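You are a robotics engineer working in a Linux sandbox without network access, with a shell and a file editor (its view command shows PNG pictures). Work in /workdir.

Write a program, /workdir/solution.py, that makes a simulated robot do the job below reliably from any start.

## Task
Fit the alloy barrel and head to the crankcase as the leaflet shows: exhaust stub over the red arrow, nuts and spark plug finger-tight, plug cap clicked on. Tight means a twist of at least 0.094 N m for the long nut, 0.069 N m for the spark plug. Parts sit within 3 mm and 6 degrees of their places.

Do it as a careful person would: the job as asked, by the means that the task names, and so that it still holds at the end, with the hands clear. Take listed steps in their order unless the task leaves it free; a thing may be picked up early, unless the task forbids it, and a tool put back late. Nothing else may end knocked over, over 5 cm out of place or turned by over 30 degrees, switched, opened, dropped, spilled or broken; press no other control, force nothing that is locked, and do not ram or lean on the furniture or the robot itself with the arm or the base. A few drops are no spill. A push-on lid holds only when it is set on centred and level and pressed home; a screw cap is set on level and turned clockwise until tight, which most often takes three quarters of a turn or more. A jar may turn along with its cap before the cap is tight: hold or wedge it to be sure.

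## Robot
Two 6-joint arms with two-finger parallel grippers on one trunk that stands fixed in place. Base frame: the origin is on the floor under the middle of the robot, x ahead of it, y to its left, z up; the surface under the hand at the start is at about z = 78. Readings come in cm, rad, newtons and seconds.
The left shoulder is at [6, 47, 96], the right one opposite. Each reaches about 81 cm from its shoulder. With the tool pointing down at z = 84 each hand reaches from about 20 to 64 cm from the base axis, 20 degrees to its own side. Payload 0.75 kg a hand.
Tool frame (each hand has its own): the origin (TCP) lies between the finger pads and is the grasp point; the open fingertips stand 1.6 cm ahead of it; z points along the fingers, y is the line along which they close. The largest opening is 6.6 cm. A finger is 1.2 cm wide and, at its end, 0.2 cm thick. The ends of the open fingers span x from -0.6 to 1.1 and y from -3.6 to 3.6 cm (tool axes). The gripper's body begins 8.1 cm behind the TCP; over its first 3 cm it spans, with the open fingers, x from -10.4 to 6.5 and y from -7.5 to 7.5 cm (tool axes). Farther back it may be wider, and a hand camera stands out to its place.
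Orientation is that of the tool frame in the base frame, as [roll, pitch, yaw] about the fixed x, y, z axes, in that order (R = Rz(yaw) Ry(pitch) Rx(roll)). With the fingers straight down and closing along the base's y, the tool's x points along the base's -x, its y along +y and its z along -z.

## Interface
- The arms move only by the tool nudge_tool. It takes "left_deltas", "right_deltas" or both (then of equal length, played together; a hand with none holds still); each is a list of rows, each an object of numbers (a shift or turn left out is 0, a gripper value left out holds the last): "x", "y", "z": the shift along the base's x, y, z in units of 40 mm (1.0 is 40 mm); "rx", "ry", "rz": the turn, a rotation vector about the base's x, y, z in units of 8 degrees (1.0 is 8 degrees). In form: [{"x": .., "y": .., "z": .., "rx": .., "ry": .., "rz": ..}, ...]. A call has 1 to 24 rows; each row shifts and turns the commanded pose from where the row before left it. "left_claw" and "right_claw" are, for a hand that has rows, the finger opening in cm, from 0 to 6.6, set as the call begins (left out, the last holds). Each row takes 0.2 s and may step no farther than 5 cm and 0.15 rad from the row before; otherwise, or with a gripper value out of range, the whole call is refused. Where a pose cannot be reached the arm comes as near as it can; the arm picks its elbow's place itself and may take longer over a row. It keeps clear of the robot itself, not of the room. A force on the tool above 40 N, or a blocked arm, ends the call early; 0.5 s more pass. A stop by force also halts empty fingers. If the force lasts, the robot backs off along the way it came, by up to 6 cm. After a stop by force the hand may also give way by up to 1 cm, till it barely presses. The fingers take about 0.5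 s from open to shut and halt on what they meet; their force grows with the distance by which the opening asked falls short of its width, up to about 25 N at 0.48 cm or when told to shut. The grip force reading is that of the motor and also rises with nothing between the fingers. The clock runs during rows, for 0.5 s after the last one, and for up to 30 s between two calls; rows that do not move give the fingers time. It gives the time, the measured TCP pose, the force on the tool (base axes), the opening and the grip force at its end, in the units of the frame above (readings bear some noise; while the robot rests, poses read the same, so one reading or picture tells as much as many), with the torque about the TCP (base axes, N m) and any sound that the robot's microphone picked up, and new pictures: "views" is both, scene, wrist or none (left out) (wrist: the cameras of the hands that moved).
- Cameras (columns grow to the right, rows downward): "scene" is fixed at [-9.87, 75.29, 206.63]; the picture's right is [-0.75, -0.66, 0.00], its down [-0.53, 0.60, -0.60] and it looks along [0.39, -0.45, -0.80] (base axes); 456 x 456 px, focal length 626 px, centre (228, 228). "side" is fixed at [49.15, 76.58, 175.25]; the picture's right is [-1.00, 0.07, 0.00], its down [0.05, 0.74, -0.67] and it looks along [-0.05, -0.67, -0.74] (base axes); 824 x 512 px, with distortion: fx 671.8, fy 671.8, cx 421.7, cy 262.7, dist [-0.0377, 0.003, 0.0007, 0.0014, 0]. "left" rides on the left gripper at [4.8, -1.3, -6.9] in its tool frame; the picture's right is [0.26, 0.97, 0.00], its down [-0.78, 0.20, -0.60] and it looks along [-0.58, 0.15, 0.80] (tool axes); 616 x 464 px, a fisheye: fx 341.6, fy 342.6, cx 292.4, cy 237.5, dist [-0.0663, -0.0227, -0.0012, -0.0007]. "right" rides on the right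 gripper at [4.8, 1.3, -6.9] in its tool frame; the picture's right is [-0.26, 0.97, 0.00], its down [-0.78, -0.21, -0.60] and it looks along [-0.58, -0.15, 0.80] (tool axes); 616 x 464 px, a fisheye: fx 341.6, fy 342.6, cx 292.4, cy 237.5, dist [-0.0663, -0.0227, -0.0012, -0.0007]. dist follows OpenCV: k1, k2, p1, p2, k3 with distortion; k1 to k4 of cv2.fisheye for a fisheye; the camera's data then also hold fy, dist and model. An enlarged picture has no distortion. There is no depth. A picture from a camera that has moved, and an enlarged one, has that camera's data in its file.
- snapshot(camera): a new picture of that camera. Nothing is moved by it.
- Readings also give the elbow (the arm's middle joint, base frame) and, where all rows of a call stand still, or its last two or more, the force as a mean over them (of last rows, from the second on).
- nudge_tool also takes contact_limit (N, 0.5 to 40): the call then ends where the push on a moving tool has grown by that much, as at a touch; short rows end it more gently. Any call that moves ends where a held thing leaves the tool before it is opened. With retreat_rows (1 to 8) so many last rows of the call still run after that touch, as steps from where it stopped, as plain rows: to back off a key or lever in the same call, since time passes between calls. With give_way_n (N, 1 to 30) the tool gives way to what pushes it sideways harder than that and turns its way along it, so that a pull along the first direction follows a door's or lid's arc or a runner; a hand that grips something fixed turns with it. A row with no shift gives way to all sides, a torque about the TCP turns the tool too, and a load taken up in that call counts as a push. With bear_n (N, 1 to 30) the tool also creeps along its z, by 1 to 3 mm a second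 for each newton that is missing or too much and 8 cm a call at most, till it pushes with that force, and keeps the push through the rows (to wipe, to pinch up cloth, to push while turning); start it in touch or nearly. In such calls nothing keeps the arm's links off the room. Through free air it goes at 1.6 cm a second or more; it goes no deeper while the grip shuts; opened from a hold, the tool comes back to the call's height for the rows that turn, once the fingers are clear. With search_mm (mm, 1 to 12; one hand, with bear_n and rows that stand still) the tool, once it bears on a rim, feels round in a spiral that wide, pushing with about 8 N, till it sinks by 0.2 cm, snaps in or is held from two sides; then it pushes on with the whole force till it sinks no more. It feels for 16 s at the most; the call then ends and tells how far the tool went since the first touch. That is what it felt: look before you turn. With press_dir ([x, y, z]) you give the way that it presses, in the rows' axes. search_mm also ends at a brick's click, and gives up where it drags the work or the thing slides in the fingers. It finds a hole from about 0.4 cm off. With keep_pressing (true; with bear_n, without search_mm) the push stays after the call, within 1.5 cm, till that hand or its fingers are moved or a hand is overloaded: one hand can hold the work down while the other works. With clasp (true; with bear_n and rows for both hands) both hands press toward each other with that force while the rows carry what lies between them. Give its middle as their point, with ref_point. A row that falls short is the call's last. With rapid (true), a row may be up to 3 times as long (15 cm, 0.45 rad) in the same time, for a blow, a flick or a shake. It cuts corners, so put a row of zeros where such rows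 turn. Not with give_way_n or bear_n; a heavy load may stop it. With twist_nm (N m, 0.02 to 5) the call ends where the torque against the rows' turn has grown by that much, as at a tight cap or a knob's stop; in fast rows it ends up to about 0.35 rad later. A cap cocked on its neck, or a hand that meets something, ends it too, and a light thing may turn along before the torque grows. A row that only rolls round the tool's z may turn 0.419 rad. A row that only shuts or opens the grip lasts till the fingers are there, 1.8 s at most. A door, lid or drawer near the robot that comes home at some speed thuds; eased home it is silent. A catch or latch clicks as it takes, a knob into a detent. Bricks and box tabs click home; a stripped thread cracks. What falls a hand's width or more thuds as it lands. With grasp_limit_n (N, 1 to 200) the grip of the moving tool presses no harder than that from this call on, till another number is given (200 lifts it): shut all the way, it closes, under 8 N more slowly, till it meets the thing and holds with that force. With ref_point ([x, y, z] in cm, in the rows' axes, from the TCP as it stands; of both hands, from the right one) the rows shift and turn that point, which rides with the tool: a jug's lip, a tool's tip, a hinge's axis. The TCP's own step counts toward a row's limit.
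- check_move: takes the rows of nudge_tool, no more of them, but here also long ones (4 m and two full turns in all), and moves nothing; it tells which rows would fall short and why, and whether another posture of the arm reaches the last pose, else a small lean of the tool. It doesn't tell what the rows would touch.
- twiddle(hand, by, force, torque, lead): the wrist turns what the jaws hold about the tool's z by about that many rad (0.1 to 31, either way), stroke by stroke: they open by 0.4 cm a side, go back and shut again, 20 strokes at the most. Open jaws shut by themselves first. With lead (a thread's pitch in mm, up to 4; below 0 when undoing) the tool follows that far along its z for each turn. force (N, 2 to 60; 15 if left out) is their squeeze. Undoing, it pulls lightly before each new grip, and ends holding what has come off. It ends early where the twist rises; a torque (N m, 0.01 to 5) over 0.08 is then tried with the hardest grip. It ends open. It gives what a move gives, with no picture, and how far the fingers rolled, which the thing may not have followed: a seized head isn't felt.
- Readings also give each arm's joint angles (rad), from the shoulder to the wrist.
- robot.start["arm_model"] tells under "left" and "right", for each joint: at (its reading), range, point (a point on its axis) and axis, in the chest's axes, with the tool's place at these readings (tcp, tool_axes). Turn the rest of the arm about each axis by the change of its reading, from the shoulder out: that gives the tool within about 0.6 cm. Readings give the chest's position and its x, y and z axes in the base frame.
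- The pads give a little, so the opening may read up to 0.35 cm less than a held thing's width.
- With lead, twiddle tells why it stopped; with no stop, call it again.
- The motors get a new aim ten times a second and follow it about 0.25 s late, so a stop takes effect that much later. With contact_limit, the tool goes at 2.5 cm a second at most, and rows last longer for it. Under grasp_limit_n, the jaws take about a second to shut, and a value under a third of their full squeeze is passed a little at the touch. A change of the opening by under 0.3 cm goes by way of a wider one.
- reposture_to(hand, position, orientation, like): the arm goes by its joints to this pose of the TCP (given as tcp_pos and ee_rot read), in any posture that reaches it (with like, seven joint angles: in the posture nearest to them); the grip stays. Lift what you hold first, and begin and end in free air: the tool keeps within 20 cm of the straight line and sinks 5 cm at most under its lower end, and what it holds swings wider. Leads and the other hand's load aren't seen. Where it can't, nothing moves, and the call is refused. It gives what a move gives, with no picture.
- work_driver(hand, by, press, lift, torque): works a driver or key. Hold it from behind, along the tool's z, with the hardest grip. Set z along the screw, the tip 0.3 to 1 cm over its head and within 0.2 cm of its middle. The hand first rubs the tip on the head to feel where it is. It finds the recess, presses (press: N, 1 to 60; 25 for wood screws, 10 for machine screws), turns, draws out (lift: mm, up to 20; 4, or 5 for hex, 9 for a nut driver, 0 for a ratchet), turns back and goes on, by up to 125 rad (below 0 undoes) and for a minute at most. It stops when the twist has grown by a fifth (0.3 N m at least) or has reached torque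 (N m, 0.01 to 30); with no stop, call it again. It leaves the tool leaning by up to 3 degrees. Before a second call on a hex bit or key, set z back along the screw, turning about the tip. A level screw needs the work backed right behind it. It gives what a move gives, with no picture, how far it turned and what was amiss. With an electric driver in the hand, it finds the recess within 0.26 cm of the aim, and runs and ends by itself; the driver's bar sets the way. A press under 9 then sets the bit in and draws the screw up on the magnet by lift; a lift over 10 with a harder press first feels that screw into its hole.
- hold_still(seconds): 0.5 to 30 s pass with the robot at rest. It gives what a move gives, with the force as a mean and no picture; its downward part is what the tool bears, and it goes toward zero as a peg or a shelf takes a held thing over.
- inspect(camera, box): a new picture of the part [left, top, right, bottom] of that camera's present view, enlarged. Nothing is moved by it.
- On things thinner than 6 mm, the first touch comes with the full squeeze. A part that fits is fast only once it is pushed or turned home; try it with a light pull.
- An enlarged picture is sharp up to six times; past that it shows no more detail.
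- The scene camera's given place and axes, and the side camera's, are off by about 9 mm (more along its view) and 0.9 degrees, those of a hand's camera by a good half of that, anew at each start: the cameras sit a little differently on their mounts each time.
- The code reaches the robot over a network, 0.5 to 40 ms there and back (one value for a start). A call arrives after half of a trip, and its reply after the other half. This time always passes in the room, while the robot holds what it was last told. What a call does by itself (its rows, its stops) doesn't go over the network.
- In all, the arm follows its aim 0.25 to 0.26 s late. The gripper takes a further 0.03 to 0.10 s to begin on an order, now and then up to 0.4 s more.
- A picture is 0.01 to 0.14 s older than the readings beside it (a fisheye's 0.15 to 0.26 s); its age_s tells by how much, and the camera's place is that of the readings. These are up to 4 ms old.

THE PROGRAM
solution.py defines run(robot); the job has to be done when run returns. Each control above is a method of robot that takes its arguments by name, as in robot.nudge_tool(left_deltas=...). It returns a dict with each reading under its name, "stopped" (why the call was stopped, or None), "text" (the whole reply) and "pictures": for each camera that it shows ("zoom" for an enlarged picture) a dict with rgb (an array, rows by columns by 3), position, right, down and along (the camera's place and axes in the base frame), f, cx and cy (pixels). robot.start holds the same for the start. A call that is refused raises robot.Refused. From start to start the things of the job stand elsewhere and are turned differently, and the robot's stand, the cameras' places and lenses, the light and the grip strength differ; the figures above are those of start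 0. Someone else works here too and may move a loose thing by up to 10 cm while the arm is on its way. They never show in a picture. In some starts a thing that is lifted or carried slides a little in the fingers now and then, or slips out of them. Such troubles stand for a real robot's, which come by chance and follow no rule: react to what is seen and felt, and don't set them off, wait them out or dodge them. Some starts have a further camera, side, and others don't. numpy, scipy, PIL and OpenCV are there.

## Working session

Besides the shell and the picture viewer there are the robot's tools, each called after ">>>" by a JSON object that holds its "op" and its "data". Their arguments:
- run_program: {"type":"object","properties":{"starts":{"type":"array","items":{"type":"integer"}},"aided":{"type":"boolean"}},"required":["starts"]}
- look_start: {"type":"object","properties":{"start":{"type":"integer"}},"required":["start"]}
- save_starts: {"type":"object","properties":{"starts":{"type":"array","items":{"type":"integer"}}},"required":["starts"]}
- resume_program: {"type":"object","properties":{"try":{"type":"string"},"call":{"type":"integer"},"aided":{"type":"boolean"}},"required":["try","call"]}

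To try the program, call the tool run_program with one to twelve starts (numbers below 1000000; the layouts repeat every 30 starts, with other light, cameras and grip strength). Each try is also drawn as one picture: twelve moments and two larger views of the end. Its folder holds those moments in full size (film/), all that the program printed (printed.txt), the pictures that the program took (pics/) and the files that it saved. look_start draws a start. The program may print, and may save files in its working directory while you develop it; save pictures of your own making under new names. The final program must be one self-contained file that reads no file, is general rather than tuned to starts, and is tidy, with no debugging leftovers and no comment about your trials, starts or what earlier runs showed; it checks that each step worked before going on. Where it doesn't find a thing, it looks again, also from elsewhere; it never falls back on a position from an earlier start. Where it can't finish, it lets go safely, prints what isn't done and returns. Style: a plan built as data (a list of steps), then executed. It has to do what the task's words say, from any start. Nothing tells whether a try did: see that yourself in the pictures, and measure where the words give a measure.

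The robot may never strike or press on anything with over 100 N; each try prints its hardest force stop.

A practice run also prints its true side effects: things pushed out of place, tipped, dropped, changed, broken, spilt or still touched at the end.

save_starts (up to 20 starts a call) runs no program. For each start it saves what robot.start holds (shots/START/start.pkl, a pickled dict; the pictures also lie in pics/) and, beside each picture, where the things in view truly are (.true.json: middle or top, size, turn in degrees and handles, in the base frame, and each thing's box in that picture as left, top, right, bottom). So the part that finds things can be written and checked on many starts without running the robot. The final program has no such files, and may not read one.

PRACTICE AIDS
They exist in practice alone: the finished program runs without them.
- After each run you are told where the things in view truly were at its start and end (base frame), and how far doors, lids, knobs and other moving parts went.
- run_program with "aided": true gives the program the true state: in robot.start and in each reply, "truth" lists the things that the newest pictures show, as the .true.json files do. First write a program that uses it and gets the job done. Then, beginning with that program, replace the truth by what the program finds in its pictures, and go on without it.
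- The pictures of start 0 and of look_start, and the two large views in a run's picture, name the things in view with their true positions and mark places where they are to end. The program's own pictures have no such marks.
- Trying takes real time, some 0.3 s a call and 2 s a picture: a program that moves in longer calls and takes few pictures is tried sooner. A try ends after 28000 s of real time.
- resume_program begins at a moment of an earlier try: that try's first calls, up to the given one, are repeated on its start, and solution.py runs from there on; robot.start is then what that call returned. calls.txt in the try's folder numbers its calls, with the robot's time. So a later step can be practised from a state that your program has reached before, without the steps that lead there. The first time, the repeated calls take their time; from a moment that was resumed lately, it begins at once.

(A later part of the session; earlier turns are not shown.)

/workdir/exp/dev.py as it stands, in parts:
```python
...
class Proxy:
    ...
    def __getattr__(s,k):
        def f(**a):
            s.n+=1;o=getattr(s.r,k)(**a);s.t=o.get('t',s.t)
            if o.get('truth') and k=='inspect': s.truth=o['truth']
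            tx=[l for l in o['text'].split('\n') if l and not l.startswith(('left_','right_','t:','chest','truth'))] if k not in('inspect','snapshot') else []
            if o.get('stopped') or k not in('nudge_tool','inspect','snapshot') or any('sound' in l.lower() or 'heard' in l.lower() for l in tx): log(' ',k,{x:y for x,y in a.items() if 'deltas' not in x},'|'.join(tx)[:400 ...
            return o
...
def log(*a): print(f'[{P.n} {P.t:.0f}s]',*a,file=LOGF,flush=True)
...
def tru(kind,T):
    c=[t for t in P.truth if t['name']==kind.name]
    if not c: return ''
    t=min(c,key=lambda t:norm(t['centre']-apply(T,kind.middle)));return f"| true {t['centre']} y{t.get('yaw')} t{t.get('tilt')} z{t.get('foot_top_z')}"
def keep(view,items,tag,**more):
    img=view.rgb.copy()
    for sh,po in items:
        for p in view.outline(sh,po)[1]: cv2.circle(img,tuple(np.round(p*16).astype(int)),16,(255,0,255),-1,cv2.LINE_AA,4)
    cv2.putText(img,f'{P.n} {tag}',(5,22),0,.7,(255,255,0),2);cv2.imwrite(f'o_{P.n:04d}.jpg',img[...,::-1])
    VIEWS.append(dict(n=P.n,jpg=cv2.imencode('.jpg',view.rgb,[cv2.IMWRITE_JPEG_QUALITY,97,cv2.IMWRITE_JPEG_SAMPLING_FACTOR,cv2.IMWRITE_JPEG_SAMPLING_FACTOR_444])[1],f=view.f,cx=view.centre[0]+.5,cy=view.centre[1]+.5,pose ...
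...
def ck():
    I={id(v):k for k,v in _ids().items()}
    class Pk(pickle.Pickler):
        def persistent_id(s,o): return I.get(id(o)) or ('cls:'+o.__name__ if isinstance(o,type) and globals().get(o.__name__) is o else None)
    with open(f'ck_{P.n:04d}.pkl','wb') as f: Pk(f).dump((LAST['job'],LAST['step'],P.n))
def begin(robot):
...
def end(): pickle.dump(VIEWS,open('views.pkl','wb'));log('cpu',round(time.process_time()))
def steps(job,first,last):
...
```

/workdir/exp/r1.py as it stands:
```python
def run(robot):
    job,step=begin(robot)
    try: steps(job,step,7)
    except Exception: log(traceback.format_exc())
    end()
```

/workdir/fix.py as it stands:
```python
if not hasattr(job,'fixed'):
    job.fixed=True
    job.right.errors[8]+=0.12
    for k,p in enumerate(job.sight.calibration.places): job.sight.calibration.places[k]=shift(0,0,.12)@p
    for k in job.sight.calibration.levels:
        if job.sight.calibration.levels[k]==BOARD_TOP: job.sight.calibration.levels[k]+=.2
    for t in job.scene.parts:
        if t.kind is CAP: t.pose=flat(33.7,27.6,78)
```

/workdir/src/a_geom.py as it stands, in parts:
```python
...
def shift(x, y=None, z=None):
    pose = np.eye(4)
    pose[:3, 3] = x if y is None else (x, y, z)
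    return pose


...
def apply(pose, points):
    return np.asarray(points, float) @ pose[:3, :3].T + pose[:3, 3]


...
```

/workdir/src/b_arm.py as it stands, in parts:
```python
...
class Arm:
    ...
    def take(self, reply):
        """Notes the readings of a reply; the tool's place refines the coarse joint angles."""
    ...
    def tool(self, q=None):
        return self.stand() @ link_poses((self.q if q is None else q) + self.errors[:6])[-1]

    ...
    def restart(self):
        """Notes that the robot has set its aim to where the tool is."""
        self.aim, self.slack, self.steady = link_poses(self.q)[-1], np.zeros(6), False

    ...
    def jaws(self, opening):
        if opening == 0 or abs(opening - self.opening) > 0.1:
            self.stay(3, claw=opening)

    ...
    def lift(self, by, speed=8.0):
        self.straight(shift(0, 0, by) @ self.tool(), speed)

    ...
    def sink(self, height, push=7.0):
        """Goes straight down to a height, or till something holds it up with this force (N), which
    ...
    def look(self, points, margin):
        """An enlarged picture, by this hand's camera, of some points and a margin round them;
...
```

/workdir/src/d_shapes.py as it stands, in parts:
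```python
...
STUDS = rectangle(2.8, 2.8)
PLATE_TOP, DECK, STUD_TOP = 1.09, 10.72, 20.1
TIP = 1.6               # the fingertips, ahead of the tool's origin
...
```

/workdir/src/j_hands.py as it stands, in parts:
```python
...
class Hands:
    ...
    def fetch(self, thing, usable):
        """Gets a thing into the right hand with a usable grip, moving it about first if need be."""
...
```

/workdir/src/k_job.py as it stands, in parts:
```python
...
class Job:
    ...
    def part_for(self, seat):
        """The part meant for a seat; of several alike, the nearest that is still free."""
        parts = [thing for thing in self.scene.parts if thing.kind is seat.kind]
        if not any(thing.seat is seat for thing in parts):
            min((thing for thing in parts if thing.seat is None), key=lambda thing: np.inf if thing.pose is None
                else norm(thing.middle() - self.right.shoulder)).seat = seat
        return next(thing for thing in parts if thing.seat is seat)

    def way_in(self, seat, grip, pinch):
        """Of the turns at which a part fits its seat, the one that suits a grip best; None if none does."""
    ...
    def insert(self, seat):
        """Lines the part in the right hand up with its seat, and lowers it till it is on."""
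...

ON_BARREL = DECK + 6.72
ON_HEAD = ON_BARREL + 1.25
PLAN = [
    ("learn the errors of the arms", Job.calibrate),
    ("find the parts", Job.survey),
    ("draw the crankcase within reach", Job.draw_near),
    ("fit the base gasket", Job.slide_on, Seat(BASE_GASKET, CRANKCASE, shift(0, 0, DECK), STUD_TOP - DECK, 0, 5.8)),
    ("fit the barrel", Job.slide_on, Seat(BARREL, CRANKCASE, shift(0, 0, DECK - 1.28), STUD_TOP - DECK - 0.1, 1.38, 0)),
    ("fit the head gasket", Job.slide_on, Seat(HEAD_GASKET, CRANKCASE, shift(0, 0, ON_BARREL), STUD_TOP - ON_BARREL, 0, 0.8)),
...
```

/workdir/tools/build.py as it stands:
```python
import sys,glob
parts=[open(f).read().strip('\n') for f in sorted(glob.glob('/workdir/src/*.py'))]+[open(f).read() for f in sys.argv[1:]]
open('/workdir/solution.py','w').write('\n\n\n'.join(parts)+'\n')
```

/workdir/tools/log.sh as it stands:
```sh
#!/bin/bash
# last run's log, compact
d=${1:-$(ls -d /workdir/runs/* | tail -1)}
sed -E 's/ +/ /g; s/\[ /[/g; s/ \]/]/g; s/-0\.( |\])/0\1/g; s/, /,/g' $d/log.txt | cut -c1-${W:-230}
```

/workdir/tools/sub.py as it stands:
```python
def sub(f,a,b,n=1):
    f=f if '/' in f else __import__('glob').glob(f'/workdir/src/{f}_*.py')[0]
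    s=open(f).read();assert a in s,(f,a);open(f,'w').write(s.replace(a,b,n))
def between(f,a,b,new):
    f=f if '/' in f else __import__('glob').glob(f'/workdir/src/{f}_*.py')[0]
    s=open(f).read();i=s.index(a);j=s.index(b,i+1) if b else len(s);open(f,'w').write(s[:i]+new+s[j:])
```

>>> {"op": "resume_program", "data": {"try": "023_start152", "call": 282, "aided": true}}

```text
start 152: the program ran to its end; ended at 624 s after 193 calls; force stops 0; side effects: none; picture: runs/024_start152/film.png
truly, at the start (base frame, cm): crankcase middle [56.3, -11.2, 89.1], turned 93.0 degrees; base gasket middle [36.2, 11.5, 80.1], turned -84.0 degrees; alloy barrel middle [56.7, -27.3, 83.2], turned 92.0 degrees; copper head gasket middle [50.0, 11.0, 80.0], turned -98.0 degrees; cylinder head middle [32.3, -22.7, 80.7], turned 158.0 degrees; long nut middle [54.5, 27.9, 79.5], turned 27.0 degrees; long nut middle [28.7, -0.5, 79.5], turned 78.0 degrees; long nut middle [50.1, 19.5, 80.7], turned 16.0 degrees; long nut middle [44.7, -8.9, 80.7], turned -1.0 degrees; spark plug middle [40.2, 27.6, 81.2], turned 57.0 degrees; plug cap middle [33.5, 27.8, 80.5], turned -50.0 degrees; engine parts board middle [44.0, -6.0, 79.3], turned -90.0 degrees; engine leaflet middle [68.4, 21.8, 91.3], turned -89.0 degrees
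truly, at the end (base frame, cm): crankcase middle [47.6, -26.7, 89.2], turned 100.0 degrees; base gasket middle [47.5, -26.7, 90.1], turned 100.0 degrees; alloy barrel middle [48.3, -26.6, 92.9], turned 100.0 degrees; copper head gasket middle [47.6, -26.8, 97.0], turned -81.0 degrees; cylinder head middle [47.4, -51.0, 79.5], turned 80.0 degrees; long nut middle [54.5, 27.9, 79.5], turned 27.0 degrees; long nut middle [28.7, -0.5, 79.5], turned 78.0 degrees; long nut middle [50.0, 19.2, 80.7], turned 16.0 degrees; long nut middle [39.3, -9.3, 80.7], turned -61.0 degrees; spark plug middle [40.2, 27.6, 81.2], turned 57.0 degrees; plug cap middle [33.5, 27.8, 80.5], turned -50.0 degrees; engine parts board middle [43.8, -6.3, 79.3], turned -90.0 degrees; pale bristled brush middle [84.3, -22.4, 84.1], turned 54.0 degrees; rag middle [65.7, -60.2, 78.3], its own corners [[54.7, -50.2, 78.3], [55.5, -70.6, 78.3], [76.1, -69.9, 78.3], [75.3, -49.4, 78.4]], 100% lying open; rusty flat bar middle [81.8, -19.1, 78.5], turned -152.0 degrees; dark bristled brush middle [86.5, -35.1, 78.6], turned 163.0 degrees
truly, parts that move: vice jaw slides from 0 (shut) to 80 (open) mm: 0 at the start, 0 to 0 on the way, 0 at the end; vice screw bar turns from 0 (shut) to 200 (open) degrees: 0 at the start, 0 to 0 on the way, 0 at the end
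```

```bash
cd /workdir && tools/log.sh | tail -n +10
```

```text
[306 415s] refit r crankcase m0.92 n438 d [0.18 -0.07 -0.04] [-0.1 -0.1 -3.5] [47.92 -26.95 89.16] y99.8 t0.2 | true [47.6,-26.7,89.2] y100.0 t0 z[79.2,99.3] 
[314 423s] refit r crankcase m0.94 n628 d [-0.05 0.04 -0.05] [-0.2 -0.2 0.] [47.87 -26.91 89.11] y99.8 t0.3 | true [47.6,-26.7,89.2] y100.0 t0 z[79.2,99.3] 
[318 431s] refit r crankcase m0.95 n639 d [-0.06 0.07 -0.03] [-0.1 0.2 0.1] [47.87 -26.84 89.13] y99.8 t0.2 | true [47.6,-26.7,89.2] y100.0 t0 z[79.2,99.3] 
[322 442s] refit r crankcase m0.95 n636 d [0.02 0.05 -0.01] [0 0.1 0] [47.91 -26.81 89.14] y99.8 t0.2 | true [47.6,-26.7,89.2] y100.0 t0 z[79.2,99.3] 
[326 450s] refit r crankcase m0.95 n557 d [0.04 0. -0.01] [0 0.1 0] [47.94 -26.84 89.13] y99.8 t0.2 | true [47.6,-26.7,89.2] y100.0 t0 z[79.2,99.3] 
[330 457s] refit r crankcase m0.94 n612 d [0.06 0.03 0] [0.1 0.1 -0.1] [47.97 -26.8 89.14] y99.7 t0.3 | true [47.6,-26.7,89.2] y100.0 t0 z[79.2,99.3] 
[330 457s] STEP 3 fit the base gasket
[330 457s] PICK right base gasket [36.64 11.43 80.06] y6.0 t0.0 lean 20 final True
[336 471s] refit r base gasket m0.98 n157 d [-0.14 -0.19 0.03] [-0.1 0.2 -0.4] [36.51 11.23 80.09] y5.6 t0.2 | true [36.1,11.3,80.1] y-84.0 t0 z[80.0,80.1] 
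[337 472s] settle True 0 [0.06 -0.06 0.18] [0 0.2 -0.4]
[339 474s] sink left 0.02 moved [-0.04 -0.03 -1.29] [-0.1 0. -0.1] F [0.6 0.6 2.2]
[342 477s] settle True 3 [0.04 -0.03 -0.17] [0.2 0.2 -0.7]
[343 478s] closed 2.26 of 2.3
[346 480s] grip r base gasket m0.98 n145 d [-0.32 -0.03 -0.4] [-2.6 -0.2 5.1] [36.41 10.84 83.22] y-0.0 t0.8 | true [36.0,10.9,83.2] y-90.0 t1 z[83.1,83.3] w2.22
[346 480s] INSERT base gasket
[350 489s] grip r base gasket m0.96 n142 d [-0.02 -0.01 0.05] [-0.3 0.4 -0.2] [48.1 -26.26 103.28] y-170.2 t4.4 | true [47.7,-26.2,103.3] y100.0 t4 z[102.8,103.9] w2.22
[351 489s] refit r crankcase m0.95 n75 d [0.04 -0.04 -0.08] [0 0.1 0] [47.96 -26.86 89.07] y99.8 t0.2 | true [47.6,-26.7,89.2] y100.0 t0 z[79.2,99.3] 
[355 493s] settle True 3 [-0.02 0.02 0.2] [0.3 -0.4 0.1]
[358 495s] sink left -0.15 moved [-0.12 -0.04 -1.78] [0 0.6 0.2] F [2.5 1.6 2.1]
[362 499s] sink left 0.0 moved [-0.03 -0.01 -2.43] [0.2 -0.2 -0.2] F [1.6 0.8 3.2]
[362 499s] RELEASE base gasket [47.83 -26.87 95.66] y-170.0 t0.4 w 2.22 F [1.6 0.8 3.2]
[364 502s] STEP 4 fit the barrel
[364 502s] PICK right alloy barrel [50.17 -68.96 82.] y140.5 t0.0 lean 0 final True
[368 510s] refit r alloy barrel m0.95 n250 d [0.11 0.07 -0.09] [-0.1 0.2 -0.1] [50.28 -68.89 81.91] y140.4 t0.2 | true [50.6,-68.3,82.0] y140.0 t0 z[78.0,86.0] 
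[369 511s] settle True 0 [0.02 0.1 0.15] [-0.3 0. 0]
[373 515s] sink left 0.0 moved [-0.03 -0.11 -2.5] [0. 0 0.] F [0.4 -0.3 2.4]
[373 515s] settle True 0 [-0.01 -0.01 0.] [-0.3 0 0]
[374 516s] closed 3.65 of 3.65
[377 519s] grip r alloy barrel m0.95 n214 d [-0.05 -0.03 0.01] [-0.2 0.3 0.7] [49.86 -68.69 84.28] y139.8 t2.2 | true [50.2,-68.1,84.4] y140.0 t2 z[80.2,88.6] w3.65
[377 519s] INSERT alloy barrel
[381 526s] grip r alloy barrel m0.93 n210 d [-0.01 0.06 0.] [-0.3 -0.2 -0.2] [48.53 -27.41 105.3] y100.3 t4.1 | true [48.8,-27.2,105.3] y100.0 t4 z[100.8,109.8] w3.65
[382 526s] refit r crankcase m0.94 n89 d [-0.04 0.05 0.12] [0. 0.1 -0.2] [47.92 -26.81 89.19] y99.6 t0.3 | true [47.6,-26.7,89.2] y100.0 t0 z[79.2,99.3] 
[395 536s] settle True 12 [-0.03 0.02 -0.08] [-0.2 0.2 0.2]
[398 539s] sink left -0.03 moved [0.1 0.04 -1.36] [0. -0.1 0.] F [4.1 1.8 -3.5]
[410 552s] sink left 0.14 moved [-0.18 -0.11 -8.1] [0.2 -0.8 0.1] F [-3.1 -1.5 0.7]
[410 552s] RELEASE alloy barrel [47.94 -26.81 92.86] y100.0 t0.4 w 3.65 F [-3.1 -1.5 0.7]
[412 555s] STEP 5 fit the head gasket
[412 555s] PICK left copper head gasket [50.47 10.91 80.05] y82.0 t0.0 lean 0 final True
[417 565s] refit l copper head gasket m0.98 n144 d [-0.13 -0.31 -0.03] [0.2 0. -0.3] [50.34 10.6 80.02] y81.7 t0.2 | true [49.9,10.7,80.0] y-98.0 t0 z[80.0,80.1] 
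[418 566s] settle True 0 [0.01 0.05 -0.05] [-0.1 0. -0.1]
[420 568s] sink left -0.01 moved [0.03 -0.06 -0.97] [-0.1 -0.1 0] F [1.1 -1.7 2.1]
[420 568s] settle True 0 [0.04 -0.02 -0.01] [-0.2 -0.1 -0.2]
[421 569s] closed 2.42 of 2.45
[424 572s] grip l copper head gasket m0.97 n130 d [-0.04 0.02 -0.08] [-0.5 0.4 0.] [50.19 10.67 83.09] y81.5 t1.0 | true [49.7,10.7,83.2] y-99.0 t1 z[83.0,83.3] w2.42
[427 574s] grip l copper head gasket m0.96 n128 d [-0.01 -0.01 0] [0.5 0.4 0.1] [44.51 -0.03 82.82] y40.3 t0.8 | true [44.0,0.0,82.9] y-140.0 t1 z[82.7,83.0] w2.42
[428 576s] settle True 0 [0.06 0.04 0.09] [-0.4 0.1 0.1]
[431 579s] sink left 0.58 moved [0.05 -0.06 -0.65] [-0.1 -0.1 0.1] F [-4.6 5.2 4.3]
[431 579s] RELEASE copper head gasket [44.54 -0.08 79.7] y40.2 t0.5 w 2.42 F [-4.6 5.2 4.3]
[435 582s] refit l copper head gasket m0.97 n146 d [0.12 -0.05 -0.03] [0.5 -0.3 0.2] [44.54 -0.11 79.2] y40.2 t0.5 | true [44.1,-0.1,79.2] y-140.0 t0 z[79.2,79.3] 
[435 582s] PICK right copper head gasket [44.54 -0.11 79.25] y40.2 t0.0 lean 0 final True
[440 593s] refit r copper head gasket m0.97 n153 d [-0.11 0.01 0.01] [0.1 0.2 -0.1] [44.43 -0.11 79.26] y40.2 t0.2 | true [44.1,-0.1,79.2] y-140.0 t0 z[79.2,79.3] 
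[441 594s] settle True 0 [-0.03 0.01 -0.09] [-0.2 0. -0.1]
[442 595s] sink left -0.04 moved [-0.01 0.01 -0.54] [0.3 -0.2 0.] F [1.6 3.5 2.5]
[442 595s] settle True 0 [-0.03 0.03 -0.04] [0.1 -0.2 -0.1]
[443 596s] closed 2.42 of 2.45
[446 598s] grip r copper head gasket m0.97 n138 d [0.04 -0.02 -0.04] [0.3 0 -0.2] [44.38 -0.19 82.27] y40.3 t1.4 | true [44.0,-0.1,82.3] y-140.0 t1 z[82.1,82.4] w2.42
[446 598s] INSERT copper head gasket
[449 603s] grip r copper head gasket m0.97 n138 d [0.02 -0.02 0] [-0.2 -0.1 -0.2] [48.39 -26.37 102.98] y99.2 t3.3 | true [48.0,-26.2,103.0] y-81.0 t3 z[102.6,103.4] w2.42
[450 603s] refit r crankcase m0.91 n109 d [0.01 -0.06 0] [0.1 -0.1 0.2] [47.93 -26.87 89.18] y99.8 t0.2 | true [47.6,-26.7,89.2] y100.0 t0 z[79.2,99.3] 
[471 619s] settle False 20 [-0.03 -0.03 0.15] [-0.2 -0.8 0.5]
[474 623s] nudge_tool {} right joints allow a turn about the tool's z of: [2.793,-3.142]|stopped in row 3 (right hand): the held thing left the tool; the commanded pose is now the measured one
[474 623s] SETBACK the right arm was stopped: stopped in row 3 (right hand): the held thing left the tool; the commanded pose is now the measured one
[474 623s] INSERT copper head gasket
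[475 624s] SETBACK the copper head gasket slipped out of the fingers
[475 624s] cpu 6
```

```bash
cd /workdir && PYTHONPATH=tools python3 - <<'E'
from sub import *
sub('d','1.09, 10.72, 20.1','1.09, 10.75, 20.1')
sub('k','ON_BARREL = DECK + 6.72\nON_HEAD = ON_BARREL + 1.25','ON_BARREL = 17.7\nON_HEAD = ON_BARREL + 1.3')
sub('k','shift(0, 0, DECK - 1.28), STUD_TOP - DECK - 0.1, 1.38, 0','shift(0, 0, 9.7), STUD_TOP - 10.9, 1.2, 0')
sub('k','shift(0, 0, DECK), STUD_TOP - DECK','shift(0, 0, 10.8), STUD_TOP - 10.8')
sub('k','0.584','0.6')
sub('exp/dev.py',"'|'.join(tx)[:400]","'|'.join(l for l in tx if 'joints allow' not in l)[:600]")
E
cat > exp/r4.py <<'E'
def peek(arm,th,tag=''):
    v=arm.look(apply(arm.tool(),[0,0,1.5]),3);keep(v,[],tag);log('   peek',tag,arm.tool()[:3,3],f'roll {arm.q[5]:.2f} w{arm.opening} F',arm.force,arm.reply.get('right_wrist_torque'),tru(th.kind,arm.tool()))
def run(robot):
    job,step=begin(robot);sc=job.scene;arm=job.right;H=job.hands;e=sc.engine
    try:
        arm.held=None;arm.jaws(3.5);arm.lift(4)
        for k in (3,4,5): job.part_for(PLAN[k][2]).pose=e.pose@PLAN[k][2].pose
        steps(job,6,7)
        seat=PLAN[7][2];th=job.part_for(seat)
        H.fetch(th,lambda g,p:job.way_in(seat,g,p) is not None)
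        try: job.insert(seat._replace(release=0.0)) if 0 else job.insert(seat)
        except Setback as ex: log(ex)
        peek(arm,th,'on');ck()
        arm.sink(arm.tool()[2,3]-1.0);peek(arm,th,'pushed');ck()
        for k in range(4):
            arm.take(P.twiddle(hand='right',by=6.28,force=15,torque=0.12,lead=1.0));arm.restart();peek(arm,th,'tw')
    except Exception: log(traceback.format_exc()[-600:])
    ck();end()
E
python3 tools/build.py exp/dev.py exp/r4.py; echo /workdir/runs/024_start152/ck_0474.pkl > resume.txt
```

```text
(no output)
```

>>> {"op": "resume_program", "data": {"try": "024_start152", "call": 474, "aided": true}}

```text
start 152: the program ran to its end; ended at 807 s after 100 calls; force stops 0; side effects: te head is still touched; te nut is still touched; picture: runs/025_start152/film.png
truly, at the start (base frame, cm): crankcase middle [56.3, -11.2, 89.1], turned 93.0 degrees; base gasket middle [36.2, 11.5, 80.1], turned -84.0 degrees; alloy barrel middle [56.7, -27.3, 83.2], turned 92.0 degrees; copper head gasket middle [50.0, 11.0, 80.0], turned -98.0 degrees; cylinder head middle [32.3, -22.7, 80.7], turned 158.0 degrees; long nut middle [54.5, 27.9, 79.5], turned 27.0 degrees; long nut middle [28.7, -0.5, 79.5], turned 78.0 degrees; long nut middle [50.1, 19.5, 80.7], turned 16.0 degrees; long nut middle [44.7, -8.9, 80.7], turned -1.0 degrees; spark plug middle [40.2, 27.6, 81.2], turned 57.0 degrees; plug cap middle [33.5, 27.8, 80.5], turned -50.0 degrees; engine parts board middle [44.0, -6.0, 79.3], turned -90.0 degrees; engine leaflet middle [68.4, 21.8, 91.3], turned -89.0 degrees
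truly, at the end (base frame, cm): crankcase middle [47.6, -26.7, 89.2], turned 100.0 degrees; base gasket middle [47.5, -26.7, 90.1], turned 100.0 degrees; alloy barrel middle [48.3, -26.6, 92.9], turned 100.0 degrees; copper head gasket middle [47.6, -26.7, 97.0], turned -80.0 degrees; cylinder head middle [47.5, -26.7, 98.6], turned 100.0 degrees; long nut middle [54.5, 27.9, 79.5], turned 27.0 degrees; long nut middle [28.7, -0.5, 79.5], turned 78.0 degrees; long nut middle [50.0, 19.2, 80.7], turned 16.0 degrees; long nut middle [44.4, -24.4, 100.2], turned -38.0 degrees; spark plug middle [40.2, 27.6, 81.2], turned 57.0 degrees; plug cap middle [33.5, 27.8, 80.5], turned -50.0 degrees; engine parts board middle [43.8, -6.3, 79.3], turned -90.0 degrees; rusty flat bar middle [81.8, -19.1, 78.5], turned -152.0 degrees; pale bristled brush middle [84.3, -22.4, 84.1], turned 54.0 degrees
truly, parts that move: vice jaw slides from 0 (shut) to 80 (open) mm: 0 at the start, 0 to 0 on the way, 0 at the end; vice screw bar turns from 0 (shut) to 200 (open) degrees: 0 at the start, 0 to 0 on the way, 0 at the end
```

```bash
cd /workdir && W=600 tools/log.sh
```

```text
[474 623s] resumed right [-0.17 0.04 0.5 -0.19 0.01 -0.58]
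[474 623s] resumed left [1.9 -6.57 7.47 0.37 2.14 -1.97]
[476 626s] STEP 6 fit the head
[476 626s] PICK right cylinder head [47.5 -51.11 79.47] y79.9 t0.0 lean 0 final True
[480 630s] refit r cylinder head m0.96 n412 d [0.05 0.09 -0.02] [-0.1 0.3 -0.1] [47.55 -51.02 79.45] y79.8 t0.3 | true [47.4,-51.0,79.5] y80.0 t0 z[78.0,81.0] 
[484 634s] settle True 3 [-0.01 0 -0.17] [0.5 -0.3 -0.2]
[488 638s] sink left -0.05 moved [0.17 -0.02 -1.43] [0 -0.3 0.] F [0.1 -0.4 2.5]
[490 639s] settle True 2 [-0.05 0.04 -0.17] [0.2 0. -0.3]
[491 640s] closed 5.86 of 5.83
[494 643s] grip r cylinder head m0.93 n359 d [0.01 0.04 0] [0.1 0.4 0.1] [47.35 -50.97 82.69] y79.8 t1.1 | true [47.2,-50.9,82.8] y80.0 t1 z[81.2,84.3] w5.86
[494 643s] INSERT cylinder head
[497 648s] grip r cylinder head m0.90 n328 d [-0.02 0 0.02] [0. -0.4 -0.1] [48.45 -26.99 103.55] y99.9 t0.6 | true [48.1,-26.9,103.6] y100.0 t0 z[102.0,105.2] w5.86
[498 648s] refit r crankcase m0.96 n71 d [0.01 0.01 -0.01] [0 0.1 0] [47.94 -26.86 89.18] y99.8 t0.3 | true [47.6,-26.7,89.2] y100.0 t0 z[79.2,99.3] 
[512 659s] settle True 13 [-0.02 -0.02 0.03] [0.1 -0.2 0.1]
[515 662s] sink left -0.06 moved [0.05 0.03 -1.49] [0.1 -0.2 0] F [8.6 5.4 -1.4]
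[517 664s] sink left 0.04 moved [-0.06 0. -1.2] [0 -0.1 0.] F [9.1 3.3 -1.8]
[517 664s] RELEASE cylinder head [47.96 -26.85 98.52] y99.9 t0.2 w 5.86 F [9.1 3.3 -1.8]
[519 668s] PICK right long nut [39.88 -9.16 80.7] y-1.1 t0.0 lean 0 final True
[523 673s] refit r long nut m0.87 n153 d [-0.28 -0.23 -0.11] [-1.3 1.3 -0.2] [39.6 -9.39 80.59] y-1.4 t1.9 | true [39.3,-9.3,80.7] y-61.0 t0 z[79.2,82.2] 
[525 675s] settle True 1 [0. -0.05 -0.16] [-0.4 0 -0.2]
[529 679s] sink left 0.01 moved [-0.01 0.05 -1.83] [0.1 0 0.] F [1.3 0.1 2.5]
[529 679s] settle True 0 [-0.01 0.01 0.02] [-0.3 -0.1 -0.2]
[530 680s] closed 1.4 of 1.4
[533 683s] grip r long nut m0.97 n139 d [-0.11 -0.04 0] [0.3 -0.8 -0.5] [39.6 -9.4 83.72] y-0.9 t0.1 | true [39.2,-9.4,83.8] y-61.0 t1 z[82.3,85.3] w1.4
[533 683s] INSERT long nut
[536 687s] grip r long nut m0.94 n135 d [-0.1 -0.01 -0.01] [0 0.1 0.3] [45.1 -24.12 104.03] y-20.3 t0.4 | true [44.7,-24.1,104.2] y-80.0 t0 z[102.7,105.7] w1.4
[537 687s] refit r crankcase m0.92 n187 d [-0.01 0.03 -0.01] [0. 0. 0] [47.93 -26.83 89.17] y99.8 t0.3 | true [47.6,-26.7,89.2] y100.0 t0 z[79.2,99.3] 
[553 699s] settle True 15 [-0.03 -0.02 0.24] [0.3 0. 0]
[555 701s] sink left -0.18 moved [0 0. -0.92] [0.1 -0.1 -0.1] F [7.2 4.9 2.4]
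[555 701s] sink left -0.18 moved [0. 0. 0.] [0. 0. 0.] F [7.2 4.9 2.4]
[557 702s] peek on [44.66 -24.62 102.2] roll -0.16 w1.4 F [7.47 3.95 2.06] [-0.04,0.19,0.0] | true [44.3,-24.5,100.7] y-80.0 t1 z[99.2,102.2]
[560 705s] sink left 0.62 moved [0.06 0.03 -0.37] [0.4 -0.9 0] F [2.7 0.8 0.4]
[562 706s] peek pushed [44.72 -24.59 101.84] roll -0.16 w1.4 F [2.28 1.15 -1.48] [0.1,-0.03,-0.04] | true [44.4,-24.5,100.3] y-80.0 t0 z[98.8,101.8]
[563 774s] twiddle {'hand': 'right','by': 6.28,'force': 15,'torque': 0.12,'lead': 1.0} fingers rolled: 5.829|strokes: 5
[565 774s] peek tw [44.62 -24.55 101.37] roll 2.66 w6.59 F [2.86 1.91 1.88] [-0.02,0.18,0.01] | true [44.4,-24.5,100.2] y-33.0 t0 z[98.7,101.7]
[566 778s] twiddle {'hand': 'right','by': 6.28,'force': 15,'torque': 0.12,'lead': 1.0} fingers rolled: 0.0|strokes: 0|stopped: the grip shut on nothing
[568 778s] peek tw [44.69 -24.64 101.38] roll 2.64 w1.22 F [1.49 0.82 2.41] [-0.06,0.24,0.0] | true [44.4,-24.5,100.2] y-32.0 t0 z[98.7,101.7]
[569 803s] twiddle {'hand': 'right','by': 6.28,'force': 15,'torque': 0.12,'lead': 1.0} fingers rolled: 0.0|strokes: 0|stopped: the grip shut on nothing
[571 804s] peek tw [45. -25.63 101.29] roll 2.16 w1.78 F [-8.86 -4.62 -1.69] [0.08,-0.26,0.42] | true [44.4,-24.5,100.2] y-43.0 t0 z[98.7,101.7]
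[572 806s] twiddle {'hand': 'right','by': 6.28,'force': 15,'torque': 0.12,'lead': 1.0} fingers rolled: 0.0|strokes: 0|stopped: the jaws are shut,and hold nothing
[574 807s] peek tw [45.02 -25.66 101.29] roll 2.13 w1.73 F [-4.19 -1.92 1.78] [-0.09,-0.04,0.43] | true [44.4,-24.4,100.2] y-38.0 t0 z[98.7,101.7]
[574 807s] cpu 2
```

```bash
cd /workdir && ls && wc -l src/*.py exp/dev.py exp/r1.py exp/r4.py
```

```text
exp
fix.py
pics
resume.txt
runs
shots
solution.py
src
start0
tools
   222 src/a_geom.py
   268 src/b_arm.py
   163 src/c_fit.py
   145 src/d_shapes.py
    77 src/e_kinds.py
    74 src/f_calibrate.py
   141 src/g_scene.py
   147 src/h_recognise.py
   257 src/i_sight.py
   301 src/j_hands.py
    96 src/k_job.py
    95 exp/dev.py
     5 exp/r1.py
    18 exp/r4.py
  2009 total
```

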